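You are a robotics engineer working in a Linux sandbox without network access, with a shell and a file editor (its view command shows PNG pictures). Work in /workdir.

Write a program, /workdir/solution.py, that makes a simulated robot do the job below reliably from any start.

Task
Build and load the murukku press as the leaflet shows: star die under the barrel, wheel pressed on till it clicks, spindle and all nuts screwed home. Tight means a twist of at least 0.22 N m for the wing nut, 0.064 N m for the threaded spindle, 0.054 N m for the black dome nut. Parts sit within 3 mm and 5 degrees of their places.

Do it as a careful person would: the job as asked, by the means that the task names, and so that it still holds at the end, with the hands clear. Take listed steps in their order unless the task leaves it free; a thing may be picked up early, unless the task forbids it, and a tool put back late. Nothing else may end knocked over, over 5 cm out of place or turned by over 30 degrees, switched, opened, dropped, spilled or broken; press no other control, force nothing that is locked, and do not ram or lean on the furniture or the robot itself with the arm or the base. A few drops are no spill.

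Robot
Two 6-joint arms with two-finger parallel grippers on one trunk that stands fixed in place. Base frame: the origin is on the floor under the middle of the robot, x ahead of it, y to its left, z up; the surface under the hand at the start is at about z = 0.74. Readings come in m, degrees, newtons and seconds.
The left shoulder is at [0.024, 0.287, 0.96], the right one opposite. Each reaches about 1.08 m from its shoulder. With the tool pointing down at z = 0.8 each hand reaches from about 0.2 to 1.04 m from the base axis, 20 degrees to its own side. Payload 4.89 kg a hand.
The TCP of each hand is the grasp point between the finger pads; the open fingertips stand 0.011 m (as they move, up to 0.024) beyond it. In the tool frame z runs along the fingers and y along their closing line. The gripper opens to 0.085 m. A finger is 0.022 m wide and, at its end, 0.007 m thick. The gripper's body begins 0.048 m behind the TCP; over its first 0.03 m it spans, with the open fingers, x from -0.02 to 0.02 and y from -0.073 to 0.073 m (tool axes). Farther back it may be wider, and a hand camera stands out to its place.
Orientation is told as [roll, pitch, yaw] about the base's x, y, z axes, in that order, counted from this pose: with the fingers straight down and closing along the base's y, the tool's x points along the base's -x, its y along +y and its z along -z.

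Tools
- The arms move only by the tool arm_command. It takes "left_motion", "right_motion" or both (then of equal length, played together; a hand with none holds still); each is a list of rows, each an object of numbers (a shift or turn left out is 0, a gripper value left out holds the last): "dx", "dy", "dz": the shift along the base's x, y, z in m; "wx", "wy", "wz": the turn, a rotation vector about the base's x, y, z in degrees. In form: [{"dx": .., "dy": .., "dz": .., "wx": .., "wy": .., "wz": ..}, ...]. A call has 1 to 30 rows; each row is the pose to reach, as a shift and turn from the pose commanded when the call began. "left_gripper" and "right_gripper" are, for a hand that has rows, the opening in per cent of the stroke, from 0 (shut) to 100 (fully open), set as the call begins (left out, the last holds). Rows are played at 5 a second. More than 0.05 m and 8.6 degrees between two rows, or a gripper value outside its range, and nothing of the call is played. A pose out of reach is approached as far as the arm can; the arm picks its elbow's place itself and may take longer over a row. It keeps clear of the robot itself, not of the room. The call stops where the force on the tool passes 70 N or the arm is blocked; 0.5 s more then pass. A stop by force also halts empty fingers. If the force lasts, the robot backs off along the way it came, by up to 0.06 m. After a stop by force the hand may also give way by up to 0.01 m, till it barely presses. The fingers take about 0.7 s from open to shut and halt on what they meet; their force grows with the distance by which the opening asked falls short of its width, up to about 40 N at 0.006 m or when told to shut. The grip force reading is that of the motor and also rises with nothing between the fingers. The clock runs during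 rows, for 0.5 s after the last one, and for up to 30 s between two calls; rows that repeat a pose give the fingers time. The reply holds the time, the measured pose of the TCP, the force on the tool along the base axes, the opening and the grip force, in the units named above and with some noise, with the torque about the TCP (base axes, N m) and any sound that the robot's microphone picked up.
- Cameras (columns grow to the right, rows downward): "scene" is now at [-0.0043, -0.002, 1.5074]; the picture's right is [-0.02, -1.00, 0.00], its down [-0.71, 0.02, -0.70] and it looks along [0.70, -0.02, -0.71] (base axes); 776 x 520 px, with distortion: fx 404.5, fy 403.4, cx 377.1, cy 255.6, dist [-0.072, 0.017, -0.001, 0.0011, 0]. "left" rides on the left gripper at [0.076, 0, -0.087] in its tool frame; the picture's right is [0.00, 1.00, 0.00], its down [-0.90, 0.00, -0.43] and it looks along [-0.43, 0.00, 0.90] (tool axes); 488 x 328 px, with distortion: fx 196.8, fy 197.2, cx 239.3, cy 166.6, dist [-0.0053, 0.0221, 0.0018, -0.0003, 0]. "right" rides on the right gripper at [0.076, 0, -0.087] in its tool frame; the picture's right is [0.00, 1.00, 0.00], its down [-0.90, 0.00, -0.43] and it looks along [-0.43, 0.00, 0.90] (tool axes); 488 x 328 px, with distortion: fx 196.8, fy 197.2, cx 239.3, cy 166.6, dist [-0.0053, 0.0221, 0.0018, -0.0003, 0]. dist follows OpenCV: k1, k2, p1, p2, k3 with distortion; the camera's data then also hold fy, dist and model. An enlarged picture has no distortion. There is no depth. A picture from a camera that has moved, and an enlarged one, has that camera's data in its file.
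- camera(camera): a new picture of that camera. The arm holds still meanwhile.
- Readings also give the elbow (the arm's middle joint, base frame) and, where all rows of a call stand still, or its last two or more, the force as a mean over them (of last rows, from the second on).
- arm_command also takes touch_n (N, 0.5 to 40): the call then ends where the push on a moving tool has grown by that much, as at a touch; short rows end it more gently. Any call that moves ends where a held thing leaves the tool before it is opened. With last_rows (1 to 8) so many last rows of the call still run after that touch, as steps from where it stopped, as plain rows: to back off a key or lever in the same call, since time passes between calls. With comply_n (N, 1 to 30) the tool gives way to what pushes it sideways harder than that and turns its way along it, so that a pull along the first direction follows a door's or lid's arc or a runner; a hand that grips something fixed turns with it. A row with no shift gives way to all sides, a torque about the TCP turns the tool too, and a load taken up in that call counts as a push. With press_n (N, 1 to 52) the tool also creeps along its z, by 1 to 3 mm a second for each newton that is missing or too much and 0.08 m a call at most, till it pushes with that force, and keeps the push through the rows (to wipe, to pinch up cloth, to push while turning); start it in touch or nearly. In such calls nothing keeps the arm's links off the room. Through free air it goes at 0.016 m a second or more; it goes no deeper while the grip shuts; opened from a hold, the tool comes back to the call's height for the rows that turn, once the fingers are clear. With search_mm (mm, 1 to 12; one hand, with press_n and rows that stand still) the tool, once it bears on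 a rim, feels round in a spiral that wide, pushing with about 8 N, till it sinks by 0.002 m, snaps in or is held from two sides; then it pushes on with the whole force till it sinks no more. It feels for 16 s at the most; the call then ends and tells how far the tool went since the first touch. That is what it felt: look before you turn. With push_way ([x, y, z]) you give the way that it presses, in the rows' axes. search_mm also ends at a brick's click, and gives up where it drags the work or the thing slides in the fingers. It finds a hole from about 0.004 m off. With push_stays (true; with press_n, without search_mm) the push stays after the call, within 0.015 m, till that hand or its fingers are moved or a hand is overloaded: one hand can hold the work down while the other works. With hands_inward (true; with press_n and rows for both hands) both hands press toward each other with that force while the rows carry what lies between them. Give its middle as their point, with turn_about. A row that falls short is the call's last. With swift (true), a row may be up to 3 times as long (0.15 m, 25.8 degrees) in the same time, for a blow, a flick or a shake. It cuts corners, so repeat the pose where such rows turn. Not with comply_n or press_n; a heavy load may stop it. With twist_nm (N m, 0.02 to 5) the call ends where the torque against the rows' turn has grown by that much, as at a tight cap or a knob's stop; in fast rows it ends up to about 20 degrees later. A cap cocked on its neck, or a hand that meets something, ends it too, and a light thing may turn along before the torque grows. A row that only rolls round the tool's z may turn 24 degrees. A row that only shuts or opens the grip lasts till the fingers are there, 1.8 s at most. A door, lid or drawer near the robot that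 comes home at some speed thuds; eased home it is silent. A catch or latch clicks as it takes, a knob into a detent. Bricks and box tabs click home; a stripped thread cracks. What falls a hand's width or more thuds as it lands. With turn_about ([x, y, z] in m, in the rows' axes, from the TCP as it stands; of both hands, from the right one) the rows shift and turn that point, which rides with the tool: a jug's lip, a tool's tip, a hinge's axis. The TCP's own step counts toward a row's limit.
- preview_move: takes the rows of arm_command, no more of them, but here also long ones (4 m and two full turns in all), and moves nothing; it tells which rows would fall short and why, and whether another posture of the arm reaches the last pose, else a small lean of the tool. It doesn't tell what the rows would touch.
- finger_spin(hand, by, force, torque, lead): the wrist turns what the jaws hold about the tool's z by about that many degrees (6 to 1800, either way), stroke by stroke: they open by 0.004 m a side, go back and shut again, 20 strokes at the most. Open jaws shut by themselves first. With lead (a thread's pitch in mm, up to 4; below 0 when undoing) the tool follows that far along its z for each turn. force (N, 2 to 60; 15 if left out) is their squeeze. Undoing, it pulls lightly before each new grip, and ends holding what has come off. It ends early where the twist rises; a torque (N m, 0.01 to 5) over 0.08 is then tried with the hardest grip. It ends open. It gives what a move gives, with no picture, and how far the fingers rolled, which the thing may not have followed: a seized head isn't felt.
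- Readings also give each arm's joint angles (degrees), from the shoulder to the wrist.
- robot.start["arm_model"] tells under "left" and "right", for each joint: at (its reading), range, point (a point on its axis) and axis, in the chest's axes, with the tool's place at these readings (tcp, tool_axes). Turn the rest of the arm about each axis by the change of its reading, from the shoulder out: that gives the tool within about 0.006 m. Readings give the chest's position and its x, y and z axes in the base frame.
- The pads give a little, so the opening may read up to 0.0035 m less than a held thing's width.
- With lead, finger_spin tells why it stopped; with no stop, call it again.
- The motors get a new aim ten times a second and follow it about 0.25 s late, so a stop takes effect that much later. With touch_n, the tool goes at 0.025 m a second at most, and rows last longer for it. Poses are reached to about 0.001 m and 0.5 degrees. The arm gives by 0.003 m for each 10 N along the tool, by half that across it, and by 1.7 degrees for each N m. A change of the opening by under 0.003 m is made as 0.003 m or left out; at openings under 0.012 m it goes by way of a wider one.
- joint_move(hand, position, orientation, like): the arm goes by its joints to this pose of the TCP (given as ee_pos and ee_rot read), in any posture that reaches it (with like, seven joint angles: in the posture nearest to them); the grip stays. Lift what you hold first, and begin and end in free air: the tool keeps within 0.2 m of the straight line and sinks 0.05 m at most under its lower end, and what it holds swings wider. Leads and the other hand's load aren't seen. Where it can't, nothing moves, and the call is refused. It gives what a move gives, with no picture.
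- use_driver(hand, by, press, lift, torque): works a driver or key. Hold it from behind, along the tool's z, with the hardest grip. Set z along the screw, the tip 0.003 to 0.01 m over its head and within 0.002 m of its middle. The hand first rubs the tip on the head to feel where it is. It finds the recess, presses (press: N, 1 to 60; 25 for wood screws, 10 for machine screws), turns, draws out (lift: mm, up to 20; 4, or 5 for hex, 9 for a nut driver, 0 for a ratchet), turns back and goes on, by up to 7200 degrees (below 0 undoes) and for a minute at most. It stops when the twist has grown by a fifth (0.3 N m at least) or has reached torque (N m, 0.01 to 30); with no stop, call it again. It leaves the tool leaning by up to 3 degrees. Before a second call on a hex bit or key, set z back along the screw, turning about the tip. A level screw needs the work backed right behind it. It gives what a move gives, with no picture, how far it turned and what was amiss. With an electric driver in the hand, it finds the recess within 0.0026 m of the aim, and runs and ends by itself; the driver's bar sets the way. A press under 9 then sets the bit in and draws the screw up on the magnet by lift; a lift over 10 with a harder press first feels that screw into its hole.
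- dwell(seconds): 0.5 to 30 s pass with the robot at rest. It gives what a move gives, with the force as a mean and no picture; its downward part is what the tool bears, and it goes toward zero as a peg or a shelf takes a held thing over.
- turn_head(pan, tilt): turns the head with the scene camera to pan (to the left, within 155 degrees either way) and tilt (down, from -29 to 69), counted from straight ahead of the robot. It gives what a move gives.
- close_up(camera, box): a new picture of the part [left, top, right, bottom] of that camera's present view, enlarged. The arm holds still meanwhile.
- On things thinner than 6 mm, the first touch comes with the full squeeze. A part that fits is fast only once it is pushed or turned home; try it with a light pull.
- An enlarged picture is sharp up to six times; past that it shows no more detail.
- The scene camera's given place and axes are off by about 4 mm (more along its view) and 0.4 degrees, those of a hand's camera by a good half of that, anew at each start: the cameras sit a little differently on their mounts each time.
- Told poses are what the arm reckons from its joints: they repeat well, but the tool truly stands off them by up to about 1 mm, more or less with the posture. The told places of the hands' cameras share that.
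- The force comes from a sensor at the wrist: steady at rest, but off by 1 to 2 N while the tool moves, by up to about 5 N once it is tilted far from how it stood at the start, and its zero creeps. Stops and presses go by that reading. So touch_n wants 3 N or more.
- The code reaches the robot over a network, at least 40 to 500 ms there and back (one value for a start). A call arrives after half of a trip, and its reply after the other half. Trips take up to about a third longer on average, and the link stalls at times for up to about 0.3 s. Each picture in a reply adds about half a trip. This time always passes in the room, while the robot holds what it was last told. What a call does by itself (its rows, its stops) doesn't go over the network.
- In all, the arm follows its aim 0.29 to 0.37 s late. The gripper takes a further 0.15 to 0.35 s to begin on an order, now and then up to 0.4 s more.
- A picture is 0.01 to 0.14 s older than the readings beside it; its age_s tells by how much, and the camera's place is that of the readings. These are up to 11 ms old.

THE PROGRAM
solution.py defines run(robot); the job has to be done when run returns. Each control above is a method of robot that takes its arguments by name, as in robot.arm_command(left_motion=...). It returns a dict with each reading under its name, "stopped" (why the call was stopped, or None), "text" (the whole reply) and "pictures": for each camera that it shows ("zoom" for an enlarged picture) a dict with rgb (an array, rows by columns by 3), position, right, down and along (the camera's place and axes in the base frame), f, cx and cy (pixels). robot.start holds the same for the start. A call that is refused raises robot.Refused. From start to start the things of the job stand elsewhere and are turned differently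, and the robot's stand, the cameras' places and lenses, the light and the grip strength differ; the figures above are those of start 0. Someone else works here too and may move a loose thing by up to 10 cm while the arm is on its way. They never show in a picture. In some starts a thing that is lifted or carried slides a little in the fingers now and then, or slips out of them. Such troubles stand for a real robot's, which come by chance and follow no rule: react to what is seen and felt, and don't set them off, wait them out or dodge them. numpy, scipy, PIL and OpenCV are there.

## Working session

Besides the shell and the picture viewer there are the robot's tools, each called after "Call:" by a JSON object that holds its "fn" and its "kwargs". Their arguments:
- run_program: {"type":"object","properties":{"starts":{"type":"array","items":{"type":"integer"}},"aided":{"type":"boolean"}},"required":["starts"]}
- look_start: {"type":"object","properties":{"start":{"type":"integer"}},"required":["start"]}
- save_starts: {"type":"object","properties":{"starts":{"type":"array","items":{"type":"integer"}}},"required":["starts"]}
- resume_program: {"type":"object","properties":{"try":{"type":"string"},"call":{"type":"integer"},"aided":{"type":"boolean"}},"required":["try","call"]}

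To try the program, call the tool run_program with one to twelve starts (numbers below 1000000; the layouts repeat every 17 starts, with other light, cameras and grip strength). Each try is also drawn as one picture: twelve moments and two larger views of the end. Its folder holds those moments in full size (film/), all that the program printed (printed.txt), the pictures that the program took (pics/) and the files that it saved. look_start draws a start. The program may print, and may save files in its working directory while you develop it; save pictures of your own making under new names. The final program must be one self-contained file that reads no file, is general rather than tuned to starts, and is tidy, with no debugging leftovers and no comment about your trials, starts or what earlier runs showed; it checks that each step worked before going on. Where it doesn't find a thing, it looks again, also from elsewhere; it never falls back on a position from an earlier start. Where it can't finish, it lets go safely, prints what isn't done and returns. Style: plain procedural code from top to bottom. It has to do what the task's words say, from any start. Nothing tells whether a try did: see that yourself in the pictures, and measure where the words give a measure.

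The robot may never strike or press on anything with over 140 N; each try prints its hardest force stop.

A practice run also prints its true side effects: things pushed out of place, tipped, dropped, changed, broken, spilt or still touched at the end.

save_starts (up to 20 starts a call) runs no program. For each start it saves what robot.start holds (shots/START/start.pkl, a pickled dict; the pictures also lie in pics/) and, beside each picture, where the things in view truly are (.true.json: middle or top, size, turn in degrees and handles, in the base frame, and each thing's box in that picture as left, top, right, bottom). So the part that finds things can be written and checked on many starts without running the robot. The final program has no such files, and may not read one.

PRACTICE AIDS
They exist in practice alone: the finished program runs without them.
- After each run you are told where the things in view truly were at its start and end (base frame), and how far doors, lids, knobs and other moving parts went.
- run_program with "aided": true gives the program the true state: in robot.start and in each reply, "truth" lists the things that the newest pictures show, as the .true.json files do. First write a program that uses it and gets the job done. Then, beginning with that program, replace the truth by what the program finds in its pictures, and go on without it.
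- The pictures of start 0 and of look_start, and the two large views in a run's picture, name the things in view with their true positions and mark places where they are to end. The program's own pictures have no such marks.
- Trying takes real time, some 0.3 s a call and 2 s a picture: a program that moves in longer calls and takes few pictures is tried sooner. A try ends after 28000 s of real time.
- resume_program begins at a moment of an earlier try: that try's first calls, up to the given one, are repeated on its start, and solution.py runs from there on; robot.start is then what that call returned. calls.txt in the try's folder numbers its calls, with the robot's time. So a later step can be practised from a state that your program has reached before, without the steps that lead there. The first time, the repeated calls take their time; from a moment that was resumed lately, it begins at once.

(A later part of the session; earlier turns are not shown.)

View /workdir/v/m.png

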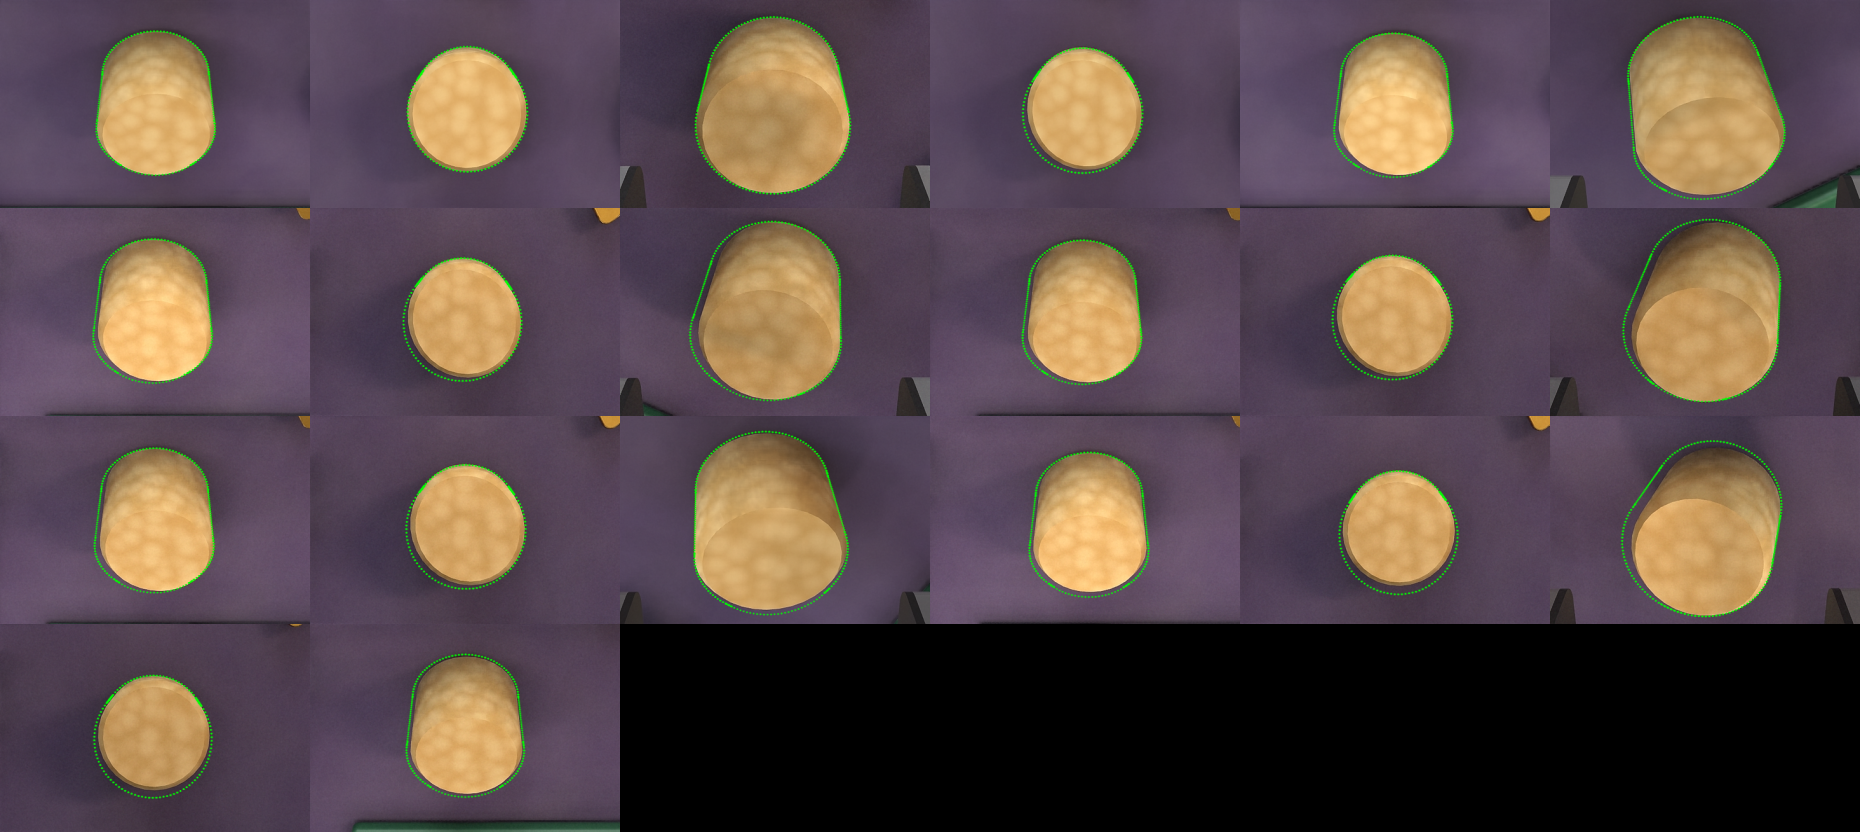

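```bash
cd /workdir && wc -l src/* && cat src/h_handle.py
```

```text
   120 src/a_geom.py
   131 src/b_shapes.py
   108 src/c_parts.py
   190 src/d_fit.py
   221 src/e_find.py
   174 src/f_move.py
   308 src/g_look.py
   337 src/h_handle.py
   146 src/i_screw.py
   287 src/j_job.py
  2022 total
# ---------------------------------------------------------------- planning grasps

ANY_TILT, SMALL_TILT = range(0, 181, 5), range(0, 31, 5)
BACK_OFF, SHORT_BACK_OFF, RELEASE_GAP = 45 * MM, 22 * MM, 7 * MM


def seat(pose, yaws=ALL_ROUND, entry=0, drop=0, slack=1.5, tilts=SMALL_TILT, grips=None, way_in=None, thread=None,
         back_off=BACK_OFF):
    """A place for a part. It comes by the points of way_in, is guided over the last entry mm and is let go
    drop mm above the place, or up to slack mm higher; tilts are the allowed angles between the fingers and its axis."""
    return SimpleNamespace(pose=pose, yaws=yaws, entry=entry * MM, drop=drop * MM, slack=slack * MM, tilts=tilts,
                           grips=grips, thread=thread, back_off=back_off,
                           way_in=MM * np.array(way_in or [(0, 0, entry + 35), (0, 0, entry + 7)]))


def grasps(part, place):
    """(cost, tool pose on the part, width, bite), cheapest first."""
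    found = []
    for (rank, (point, width, bite, sides)), tilt in itertools.product(enumerate(part.grips[:place.grips]), place.tilts):
        for way, aside, side in itertools.product(SIDES[:1 + (tilt > 0)], (0, 4, -4)[:1 + 2 * (tilt > 0)], sides):
            grasp = shift(*MM * np.array(point)) @ turn(Z, side) @ turn(Y, way * tilt) @ DOWN
            found.append((tilt / 25 + 0.5 * rank + abs(aside) / 20,
                          grasp @ shift(aside * MM, 0, bite * MM - fingertip(width * MM)), width * MM, bite * MM))
    return sorted(found, key=lambda choice: choice[0])


def pinch(points):
    """Where pads that end at z = 0 and close along y meet these points: the lowest and highest y, and how far
    from square they bear; None if that won't hold."""
    outside = np.hypot(np.maximum(np.abs(points[:, 0]) - 5.5 * MM, 0), np.maximum(points[:, 2] + 5.5 * MM, 0)) - 5.5 * MM
    near, wider = points[outside < -1.5 * MM], points[outside < 1.5 * MM]
    if not len(near) or not 6 * MM < np.ptp(near[:, 1]) < 65 * MM:
        return None
    low, high = near[:, 1].min(), near[:, 1].max()
    one, other = (near[np.abs(near[:, 1] - side) < 0.4 * MM][:, ::2] for side in (low, high))
    skew = np.linalg.norm(np.max([one.min(0) - other.max(0), other.min(0) - one.max(0), (0, 0)], 0)) / (high - low)
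    slope = max(low - wider[:, 1].min(), wider[:, 1].max() - high) / (3 * MM)
    return (low, high, skew + slope) if skew + slope < 0.3 else None


def rough_grasps(part, pose):
    """Grasps across the part just as it lies, which do for moving it to a better place."""
    points, found = apply(pose, part.cloud), []
    for yaw, lean, cant in itertools.product(range(0, 360, 10), (0, 20, -20, 40, -40), (0, 15, -15, 30, -30)):
        frame = shift(*apply(pose, part.middle)) @ turn(Z, yaw) @ turn(X, cant) @ turn(Y, lean) @ DOWN
        local = apply(inverse(frame), points)
        for aside, bite in itertools.product(MM * np.array([0, 5, -5, 10, -10]), MM * np.array([6, 3, 0])):
            if contact := pinch(local - (aside, 0, bite)):
                low, high, skew = contact
                grasp = inverse(pose) @ frame @ shift(aside, (low + high) / 2, bite - fingertip(high - low))
                found.append((6 * skew + (abs(lean) + abs(cant)) / 60 + (abs(aside) - bite) / (10 * MM), grasp, high - low, 0))
    return sorted(found, key=lambda choice: choice[0])


def awkwardness(cell, tree, hand, stations):
    """How ill the arm suits these (tool, width) pairs; infinite if one of them won't do."""
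    joints = [joints_for(hand, tool) for tool, _ in stations]
    if any(q is None for q in joints):
        return np.inf
    room = AMPLE
    for tool, width in stations:
        room = min(room, clearance(cell, tree, hand, tool, width))
        if room < 0:
            return np.inf
    return (0.6 * max(1 - room / (5 * MM), 0) + max(1 - min(q[2] for q in joints) / 25, 0)
            + max(joints[0][4] - 138, 0) / 8 + 0.3 * (joints[0][5] / 170) ** 4 + 0.5 * (angle(stations[0][0][:3, 2], -Z) / 45) ** 2)


def taking(cell, tree, hand, thing, tool, width, opening):
    """The awkwardness of reaching for a part and lifting it."""
    back = BACK_OFF if thing.lift else SHORT_BACK_OFF
    stations = [(tool, width)] + [(tool @ shift(z=-share * back), opening) for share in (0, 0.3, 0.6, 1)]
    return awkwardness(cell, tree, hand, stations + [(shift(z=thing.lift) @ tool, width)])


def leaving(cell, tree, hand, place, tool, width):
    """The awkwardness of bringing a part to its seat, turning it there if it screws, and drawing back."""
    last = shift(z=place.drop - (place.thread.length if place.thread else 0)) @ tool
    stations = [(last, width)] + [(shift(*step) @ tool, width) for step in place.way_in]
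    stations += [(last @ shift(z=-back), width + RELEASE_GAP) for back in np.linspace(0, place.back_off, 3)]
    stations += [(turned_about(shift(*place.way_in[-1]) @ tool, place.pose[:3, 3], place.pose[:3, 2], degrees), width)
                 for degrees in (-65, 65) if place.thread]
    return awkwardness(cell, tree, hand, stations)


def open_goals(cell, thing, seats, without=()):
    """The (seat, pose) pairs to which no loose part bars the way."""
    clouds = [apply(other.pose, KINDS[other.name].cloud) for other in cell.things
              if not other.fitted and not any(other is spared for spared in (thing, *without))]
    tree = cKDTree(np.concatenate(clouds + [np.zeros((1, 3))]))
    goals = [(place, place.pose @ turn(Z, yaw)) for place in seats for yaw in place.yaws]
    return [(place, goal) for place, goal in goals if all(
        tree.query(apply(goal, KINDS[thing.name].sparse) + step, distance_upper_bound=5 * MM)[0].min() > 4 * MM
        for step in [*between(place.way_in[0], place.way_in[-1] * (1, 1, 0) + place.way_in[0] * Z, 15 * MM),
                     place.way_in[-1]])]


def failures(cell, tool):
    """How often a grasp much like this one has gone wrong."""
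    return sum(np.linalg.norm(tool[:3, 3] - other[:3, 3]) < 15 * MM and np.abs(np.diag(tool.T @ other)[:3]).min() > 0.9
               for other in cell.failed)


def plan_move(cell, thing, seats, without=(), rough=False):
    """The best hand, grasp and seat for taking the part straight to one of the seats, or None."""
    part, tree, goals = KINDS[thing.name], obstacles(cell, [thing, *without]), open_goals(cell, thing, seats, without)
    own, known, best = cKDTree(part.cloud), {}, SimpleNamespace(cost=np.inf)

    def passes(grasp, opening):
        points = np.concatenate([apply(frame, FINGER_POINTS) for frame in finger_frames(opening)] + [BODY_POINTS])
        return all(own.query(apply(grasp @ shift(z=-back * MM), points), distance_upper_bound=2 * MM)[0].min() > 1.6 * MM
                   for back in (0, 12, 24))

    if not goals:
        return None
    for cost, grasp, width, bite in rough_grasps(part, thing.pose) if rough else grasps(part, seats[0]):
        tool = thing.pose @ grasp
        if cost >= best.cost:
            break
        ends = [(place, goal) for place, goal in goals if goal[2] @ grasp[:, 2] < -0.4] if tool[2, 2] < -0.4 else []
        for hand, gap in itertools.product(HANDS if ends else (), (14 * MM, RELEASE_GAP)):
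            so_far = cost + 0.4 * (gap == RELEASE_GAP) + 2 * failures(cell, tool)
            so_far += taking(cell, tree, hand, thing, tool, width, width + gap) if so_far < best.cost else 0
            for place, goal in ends if so_far < best.cost and passes(grasp, width + RELEASE_GAP) else ():
                key = (hand, id(place), width, tuple(np.round(goal @ grasp, 4).flat))
                if key not in known:
                    known[key] = leaving(cell, tree, hand, place, goal @ grasp, width)
                total = so_far + known[key]
                total += 0.1 * np.linalg.norm(turn_between(tool, goal @ grasp)) / 180 if total < best.cost else 0
                if total < best.cost:
                    best = SimpleNamespace(cost=total, thing=thing, hand=hand, grasp=grasp, width=width, bite=bite,
                                           opening=width + gap, place=place, goal=goal, aloft=False, lost=False, way_out=[])
    return best if best.cost < np.inf else None


# ---------------------------------------------------------------- picking and placing

def view_of_part(cell, hand, thing, size):
    part = KINDS[thing.name]
    view = photo(cell, hand, around(middle_of(thing), part.radius + size))
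    return view | {"blocks": view["blocks"] + scenery(cell, thing)}


def mean_squeeze(cell, hand):
    return np.mean([cell.robot.dwell(seconds=0.5)[hand + "_grasp_force"] for _ in range(6)])


def pick(cell, plan):
    """Goes to the part, makes sure that it is still there, grips it and lifts it."""
    thing, hand, part = plan.thing, plan.hand, KINDS[plan.thing.name]
    cell.failed.append(thing.pose @ plan.grasp)
    travel(cell, hand, thing.pose @ plan.grasp @ shift(z=-BACK_OFF), plan.opening)
    views = prepared([view_of_part(cell, hand, thing, 10 * MM)], part, middle_of(thing))
    pose, _, share = locate(views, part.shape, [thing.pose], grid(4, 4, 0, 0.5), 0.5 * MM, 1, (1.5, 1.5, 0.1, 0.1, 0.1, 1))
    if share < part.clear - 0.1:
        raise Trouble(f"the {thing.name} isn't where it was")
    thing.pose = pose
    tool = pose @ plan.grasp
    slide(cell, hand, tool @ shift(z=-0.7 * BACK_OFF), tool, step=5 * MM, touch_n=5)
    if np.linalg.norm(tool_of(cell, hand)[:3, 3] - tool[:3, 3]) > 2 * MM:
        slide(cell, hand, tool, step=3 * MM, touch_n=5)
    if np.linalg.norm(tool_of(cell, hand)[:3, 3] - tool[:3, 3]) > 2.5 * MM:
        slide(cell, hand, tool @ shift(z=-BACK_OFF))
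        raise Trouble(f"the fingers met something on their way to the {thing.name}")
    if plan.bite < 0:
        slide(cell, hand, tool @ shift(z=7.5 * MM), step=0.7 * MM, touch_n=3)
    off = inverse(tool) @ tool_of(cell, hand)
    plan.grasp = plan.grasp @ shift(off[0, 3], 0, off[2, 3]) @ turn(Y, turn_between(np.eye(4), off)[1])
    set_width(cell, hand, plan.width - part.give if part.give else 0)
    cell.held = plan
    check_grip(cell)
    if part.give and mean_squeeze(cell, hand) < 0.8:
        raise Trouble(f"the grip on the {thing.name} is too slack")
    thing.pose = held_pose(cell)
    plan.looks = view_of_part(cell, hand, thing, 18 * MM), thing.pose
    plan.aloft = True
    slide(cell, hand, shift(z=thing.lift) @ tool, step=8 * MM)
    check_grip(cell)
    cell.failed.pop()


def held_pose(cell):
    return tool_of(cell, cell.held.hand) @ inverse(cell.held.grasp)


def holds_something(cell):
    hand = cell.held.hand
    return (not cell.held.lost and width_of(cell, hand) > 1.5 * MM
            and (cell.now[hand + "_grasp_force"] > 0.9 or mean_squeeze(cell, hand) > 0.4))


def check_grip(cell):
    plan = cell.held
    surplus = width_of(cell, plan.hand) - plan.width + KINDS[plan.thing.name].give
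    if not holds_something(cell) or not -5 * MM < surplus < 3 * MM:
        raise Trouble(f"the fingers don't hold the {plan.thing.name}")


def has_slid(cell, view):
    """Whether the held part has moved in the hand's picture since it was gripped."""
    before, pose = cell.held.looks
    point, reach = pose[:3, 3], 15
    scale = max(0.3 * MM / pixel_size(before, point), 1)
    part, fingers = (cv2.dilate(covered(before, blocks), disc(before, point, 2.5 * MM))
                     for blocks in ([(KINDS[cell.held.thing.name].shape, pose)], before["blocks"][:2]))
    zoom = view["f"] / before["f"]
    tone = cv2.warpAffine(view["tone"], np.c_[zoom * np.eye(2), view["centre"] - zoom * before["centre"]],
                          part.shape[::-1], flags=cv2.WARP_INVERSE_MAP | cv2.INTER_LINEAR, borderMode=cv2.BORDER_REPLICATE)
    old, new = edge_field(before, scale), edge_field(before | {"tone": tone}, scale)
    old *= cv2.resize(np.float32(part > fingers), old.shape[1::-1])[..., None]
    match = cv2.matchTemplate(np.pad(new, ((reach, reach), (reach, reach), (0, 0))), old, cv2.TM_CCORR)
    moved = np.linalg.norm(np.array(np.unravel_index(match.argmax(), match.shape)) - reach)
    L(f'slid {moved * scale * pixel_size(before, point) / MM:.1f} {match.max() / np.sum(old * old):.2f} {match[reach, reach] / np.sum(old * old):.2f}')
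    return moved * scale * pixel_size(before, point) > MM and match.max() > 1.15 * match[reach, reach]


def sight(cell):
    """One picture shows whether the part has slid in the fingers, and how far the press is off its noted place."""
    plan = cell.held
    plan.thing.pose = held_pose(cell)
    view = view_of_part(cell, plan.hand, plan.thing, 18 * MM)
    if has_slid(cell, view):
        raise Trouble(f"the {plan.thing.name} has slid in the fingers")
    view["blocks"].append((KINDS[plan.thing.name].shape, plan.thing.pose))
    x, _ = refine(lambda x: [(view | {"eye": shift(*-x * MM) @ view["eye"]}, *item) for item in the_press(cell)],
                  (1, 1, 0.4), (8, 6, 4, 3, 2))
    L('base off',x)
    return x * MM


def height_over(cell, goal):
    """How high the held part is above this pose."""
    return held_pose(cell)[2, 3] - goal[2, 3]


def sink(cell, goal, depth, force):
    """Lowers the held part straight down to depth above the goal; whether it got there."""
    hand, enough = cell.held.hand, max(depth, 0) + cell.held.place.slack
    if height_over(cell, goal) > enough:
        slide(cell, hand, shift(z=depth - height_over(cell, goal)) @ cell.aim[hand], step=4 * MM, touch_n=force)
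        check_grip(cell)
    return height_over(cell, goal) <= enough


def feel_way_in(cell, goal, depth):
    """The held part has landed on a rim. The hand feels round for the hole; the spindle, which would swing
    in the fingers, is lifted and tried again close by."""
    hand = cell.held.hand
    if cell.held.thing.name != "spindle":
        play(cell, hand, [cell.aim[hand]] * 3, press_n=8, search_mm=5, push_way=[0, 0, -1])
        return sink(cell, goal, depth, 10)
    landed = cell.aim[hand]
    across = turn(Z, heading(landed[:3, 1]))[:3, :3]
    for spot in ((0, 2.2), (0, -2.2), (2, 0), (-2, 0), (0, 4.4), (0, -4.4), (2, 3), (2, -3), (-2, -3), (-2, 3)):
        aside = MM * across @ (*spot, 0)
        slide(cell, hand, shift(z=4 * MM) @ cell.aim[hand], shift(*aside + 3 * MM * Z) @ landed)
        if sink(cell, goal, depth, 4):
            slide(cell, hand, shift(*-aside) @ cell.aim[hand], step=MM)
            return True
    return False


def lower(cell, goal):
    """Lowers the held part into its place."""
    hand, place = cell.held.hand, cell.held.place
    end = place.drop or -place.slack
    inside = max(place.entry - 5 * MM - place.slack, end)
    slide(cell, hand, shift(z=inside) @ goal @ cell.held.grasp, step=3 * MM, touch_n=4)
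    check_grip(cell)
    for depth, force in ((inside, 4), (end, 8)):
        if not (sink(cell, goal, depth, force) or place.entry and feel_way_in(cell, goal, depth)):
            raise Trouble(f"the {cell.held.thing.name} doesn't go in")


def let_go(cell):
    plan = cell.held
    set_width(cell, plan.hand, max(plan.width, width_of(cell, plan.hand)) + RELEASE_GAP)
    cell.held = None
    slide(cell, plan.hand, cell.aim[plan.hand] @ shift(z=-plan.place.back_off))


def bring(cell):
    """Carries the held part to just before its place, and gives the place as the hand's camera sees it."""
    plan = cell.held
    travel(cell, plan.hand, shift(*plan.place.way_in[0]) @ plan.goal @ plan.grasp)
    check_grip(cell)
    goal = shift(*sight(cell)) @ plan.goal
    way_in = [shift(*step) @ goal @ plan.grasp for step in plan.place.way_in]
    plan.way_out = way_in[::-1]
    if slide(cell, plan.hand, *way_in, step=8 * MM, touch_n=12):
        raise Trouble(f"the {plan.thing.name} was stopped on its way in")
    return goal


def note_place(plan):
    """Notes that the part is where the plan takes it."""
    plan.thing.pose, plan.thing.placed = plan.goal, True
    plan.thing.lift = max(LIFT, plan.place.entry + 15 * MM)


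def put(cell):
    lower(cell, bring(cell))
    note_place(cell.held)
    let_go(cell)


def set_down(cell):
    """Lowers the held part onto a clear place till it touches."""
    plan = cell.held
    travel(cell, plan.hand, shift(*plan.place.way_in[0]) @ plan.goal @ plan.grasp)
    for _ in range(3):
        if height_over(cell, plan.goal) > 1.5 * MM:
            slide(cell, plan.hand, shift(z=-1.5 * MM) @ plan.goal @ plan.grasp, step=4 * MM, touch_n=4)
    note_place(plan)
    let_go(cell)


def seated(cell, thing):
    """Whether the part is seen to be where it was put. An empty barrel has the dough's outline, but shows brass;
    a die that rests on the rim of its ring leans but little."""
    part, wanted, views = KINDS[thing.name], thing.pose, views_of(cell, thing)
    pose, _, share = locate(views, part.shape, [wanted], grid(4, 4, 4, 0.7), 0.7 * MM, 1, (2, 2, 2, 3, 3, 3))
    off = apply(pose, part.middle) - middle_of(thing)
    L('seated?', thing.name, f'share {share:.2f} colour {colour_share(views, part, pose):.2f} brass {colour_share(views, part, pose, "brass"):.2f}', off/MM, f'{angle(pose[:3, 2], Z):.1f}')
    if share < 0.48 or thing.name == "dough" and colour_share(views, part, pose, "brass") > 0.6:
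        return False
    thing.pose = pose
    if thing.name == "steel die":
        read_slots(views, thing)
        if thing.slotted and abs(wrap(heading(thing.pose[:3, 0]) - heading(wanted[:3, 0]), 180)) > 4.5:
            return False
    if np.linalg.norm(off[:2]) > 3.2 * MM or off[2] > 2.5 * MM or angle(pose[:3, 2], Z) > (2.2 if part.shape is DIE else 4.5):
        return False
    thing.pose = shift(*off[:2]) @ wanted
    return True
```

```bash
cd /workdir && cat src/f_move.py && cat dev/build.py dev/m1.py dev/sub.py
```

```text
# ---------------------------------------------------------------- moving

class Trouble(Exception):
    """Something didn't go as it should."""


class DeadEnd(Trouble):
    """Trouble that another try won't mend."""


PARKED = {"left": shift(0.42, 0.55, 1.12) @ DOWN, "right": shift(0.42, -0.55, 1.12) @ DOWN}
ROW_KEYS = ("dx", "dy", "dz", "wx", "wy", "wz")
AMPLE, ARM_GIVE, LEEWAY = 20 * MM, 0.3 * MM, 12


def tool_of(cell, hand):
    T = shift(*cell.now[hand + "_ee_pos"])
    T[:3, :3] = Rotation.from_euler("xyz", cell.now[hand + "_ee_rot"], degrees=True).as_matrix()
    return T @ DOWN


def width_of(cell, hand):
    return cell.now[hand + "_width"]


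def play(cell, hand, poses, width=None, **options):
    """One call of the arm through these poses; gives the reason for a stop, if there was one."""
    start = cell.aim[hand]
    rows = (np.r_[pose[:3, 3] - start[:3, 3], turn_between(start, pose)] for pose in poses)
    options[hand + "_motion"] = [dict(zip(ROW_KEYS, map(float, row))) for row in rows]
    if width is not None:
        options[hand + "_gripper"] = float(np.interp(width / MM, (0, 20.8, 43.2, 85.3), (0, 25, 50, 100)))
    try:
        cell.now = cell.robot.arm_command(**options)
    except cell.robot.Refused as refusal:
        cell.aim[hand] = tool_of(cell, hand)
        raise Trouble(f"a move was refused ({refusal})")
    cell.heard += str(cell.now.get("heard") or "")
    if cell.held and "left the tool" in cell.now["text"]:
        cell.held.lost = True
    tool = tool_of(cell, hand)
    short = "out of reach" in cell.now["text"] and np.linalg.norm(tool[:3, 3] - poses[-1][:3, 3]) > 2 * MM
    if cell.now["stopped"] or short or "search_mm" in options:
        cell.aim[hand] = tool
    elif "press_n" in options:
        cell.aim[hand] = moved_to(poses[-1], (*poses[-1][:2, 3], tool[2, 3] - ARM_GIVE * options["press_n"]))
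    else:
        cell.aim[hand] = poses[-1]
    return cell.now["stopped"]


def follow(cell, hand, poses, width=None, **options):
    for first in range(0, len(poses), 30):
        stop = play(cell, hand, poses[first:first + 30], None if first else width, **options)
        if stop:
            return stop
    return None


def part_way(A, B, share):
    return shift(*share * (B[:3, 3] - A[:3, 3])) @ turned_about(A, A[:3, 3], share * turn_between(A, B))


def straight(A, B, step, degrees=6):
    """Poses along the straight way from A to B."""
    count = int(max(np.linalg.norm(B[:3, 3] - A[:3, 3]) / step, np.linalg.norm(turn_between(A, B)) / degrees)) + 1
    return [part_way(A, B, share) for share in np.arange(1, count + 1) / count]


def slide(cell, hand, *goals, step=12 * MM, **options):
    """Moves straight to each of the goals in turn."""
    corners = [cell.aim[hand], *goals]
    return follow(cell, hand, [pose for A, B in zip(corners, goals) for pose in straight(A, B, step) + [B]], **options)


def set_width(cell, hand, width):
    play(cell, hand, [cell.aim[hand]], width)


def obstacles(cell, without=()):
    clouds = [apply(thing.pose, KINDS[thing.name].cloud) for thing in cell.things if not any(
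        thing is other for other in without)]
    return cKDTree(np.concatenate([cell.fixed] + clouds), balanced_tree=False, compact_nodes=False)


def clearance(cell, tree, hand, tool, width, load=np.zeros((0, 3))):
    """The room to spare round the arm, its gripper and the points of its load; below 0 it won't do."""
    q = joints_for(hand, tool, LEEWAY)
    if q is None:
        return -1.0
    frames = arm_frames(hand, q)
    elbow, wrist, centre = (T[:3, 3] for T in frames[1:4])
    side = frames[0][:3, 1] * (1 if hand == "right" else -1)
    knee = wrist + WRIST_SIDE * side
    links = [(elbow, wrist), (wrist - 0.02 * side, knee), (knee + 0.2 * (knee - centre), centre),
             (centre - 0.02 * tool[:3, 2], centre + 0.07 * tool[:3, 2])]
    groups = [(apply(tool, np.concatenate([apply(frame, FINGER_POINTS) for frame in finger_frames(width)])), 1.6 * MM),
              (apply(tool, BODY_POINTS), 9 * MM), (apply(tool, load), 1.6 * MM),
              (np.concatenate([between(a, b, 0.03) for a, b in links]), 60 * MM)]
    room = min(np.min(points[:, 2] - ground(cell, points, margin), initial=1) - margin for points, margin in groups)
    for points, margin in groups:
        if room > 0 and len(points):
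            room = min(room, tree.query(points, distance_upper_bound=margin + min(room, AMPLE))[0].min() - margin)
    return min(room, AMPLE)


def leg(hand, A, B):
    """Poses close together from A to B, turning as the joints would, and straight if the arm's reach allows."""
    start, end = joints_for(hand, A, LEEWAY), joints_for(hand, B, LEEWAY)
    count = int(max(np.linalg.norm(B[:3, 3] - A[:3, 3]) / (10 * MM), np.abs(end - start).sum() / 3.4)) + 1
    shares = np.arange(1, count + 1) / count
    swung = [arm_frames(hand, start + share * (end - start))[-1] for share in shares]
    direct = [moved_to(T, A[:3, 3] + share * (B[:3, 3] - A[:3, 3])) for T, share in zip(swung, shares)]
    return direct if all(joints_for(hand, T) is not None for T in direct[::3]) else swung


def raised(hand, tool, height, front=None):
    """The tool at this height, drawn back to the front line if one is given, and as far as its reach needs."""
    home = unit((sided(hand, shift(*SHOULDER))[:3, 3] - tool[:3, 3]) * (1, 1, 0))
    x, y, _ = tool[:3, 3]
    poses = (moved_to(tool, (min(x, front or x), y, height) + back * home) for back in np.arange(0, 0.2, 0.02))
    return next((pose for pose in poses if joints_for(hand, pose) is not None), tool)


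def rows_along(start, legs, pace=1.0):
    """Thins the poses of the legs out to rows, with a pause at each corner."""
    rows = [start]
    for poses in legs:
        for pose, after in zip(poses, poses[1:]):
            if (np.linalg.norm(after[:3, 3] - rows[-1][:3, 3]) > 40 * MM * pace
                    or np.linalg.norm(turn_between(rows[-1], after)) > 7 * pace):
                rows.append(pose)
        rows += [poses[-1]] * 2
    return rows[1:]


def travel(cell, hand, goal, width=None):
    """Takes the hand, with what it holds, to the goal by the shortest way that keeps clear of everything."""
    other = HANDS[hand == "left"]
    if goal is not PARKED[hand] and np.linalg.norm(tool_of(cell, other)[:3, 3] - PARKED[other][:3, 3]) > 0.02:
        travel(cell, other, PARKED[other])
    start, held = tool_of(cell, hand), cell.held if cell.held and cell.held.hand == hand else None
    if joints_for(hand, start, LEEWAY) is None or joints_for(hand, goal, LEEWAY) is None:
        raise Trouble("a pose is out of reach")
    tree = obstacles(cell, [held.thing] if held else [])
    load = apply(inverse(held.grasp), KINDS[held.thing.name].sparse) if held else np.zeros((0, 3))
    opening = max(width_of(cell, hand), width or 0)
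    ends = min(clearance(cell, tree, hand, pose, opening, load) for pose in (start, goal))
    routes = [[start, goal]]
    for rise in (0, 0.03, 0.07, 0.12, 0.18):
        height, front = max(start[2, 3], goal[2, 3]) + rise, cell.base[0, 3] - 0.16
        up, over = (raised(hand, pose, height) for pose in (start, goal))
        before = [raised(hand, pose, height, front) for pose in (start, goal)]
        routes += [[start, up, over, goal], [start, up, *before, over, goal]]
    best = (np.inf, None)
    for route in routes:
        corners = [B for A, B in zip([None] + route, route) if A is None or not np.allclose(A, B, atol=1e-5)]
        cost = sum(np.linalg.norm(B[:3, 3] - A[:3, 3]) + 0.02 for A, B in zip(corners, corners[1:]))
        legs = [leg(hand, A, B) for A, B in zip(corners, corners[1:])] if cost < best[0] else []
        for pose in itertools.chain(*legs):
            room = clearance(cell, tree, hand, pose, opening, load)
            cost += np.inf if room < min(ends - MM, 0) else 0.1 * (1 - max(room, 0) / AMPLE) ** 2
            if cost >= best[0]:
                break
        best = min(best, (cost, legs), key=lambda pair: pair[0])
    if best[1] is None:
        raise Trouble("there is no clear way for the arm")
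    pace = 0.35 if held and KINDS[held.thing.name].give else 1
    stop = follow(cell, hand, rows_along(start, best[1], pace), width) if best[1] else None
    if stop:
        raise Trouble(f"the arm was stopped on its way ({stop})")
    cell.aim[hand] = part_way(cell.aim[hand], tool_of(cell, hand), 0.5)


"build.py [main.py [state.pkl]] [keep]: with no arguments the final program"
import sys,glob,base64,zlib,re
a=[x for x in sys.argv[1:] if x!='keep']
s=''.join(open(f).read() for f in sorted(glob.glob('/workdir/src/*.py'))).rstrip()+'\n'
if a:
    st=base64.b64encode(zlib.compress(open(a[1],'rb').read())).decode() if len(a)>1 else ''
    first=int(re.search(r'state_(\d+)',a[1]).group(1)) if st else 0
    s+=f'\nKEEP={"keep" in sys.argv}\nSTATE="{st}"\nFIRST={first}\n'+open('/workdir/dev/hooks.py').read()+open(a[0]).read()
else: s=re.sub(r'(?m)^ *L\(.*\n','',s)
compile(s,'s','exec'); open('/workdir/solution.py','w').write(s); print(len(s.split('\n')),'lines')
def dev_main(cell):
    vars(cell).setdefault("failed",[])
    if not STATE:
        persist(cell, get_ready, tries=2); save('ready')
        for t in cell.things: L('seen',t.name,rel(t.pose))
    done=sum(t.fitted for t in cell.things)
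    try:
        for name in STEPS[done:]:
            L('=====',name)
            persist(cell, fit, name); save(name.replace(' ',''))
        print('DONE')
    except Trouble as t:
        print('STOP',name,t)
    park(cell)
def sub(f,*pairs):
    p='/workdir/src/'+f; s=open(p).read()
    for a,b in zip(pairs[::2],pairs[1::2]):
        assert s.count(a)==1,(f,a,s.count(a)); s=s.replace(a,b)
    open(p,'w').write(s)
def swap(f,start,end,new):
    "replace from the text start up to (not including) the text end; end None = end of file"
    p='/workdir/src/'+f; s=open(p).read(); i=s.index(start); j=len(s) if end is None else s.index(end,i+1)
    open(p,'w').write(s[:i]+new+s[j:])
```

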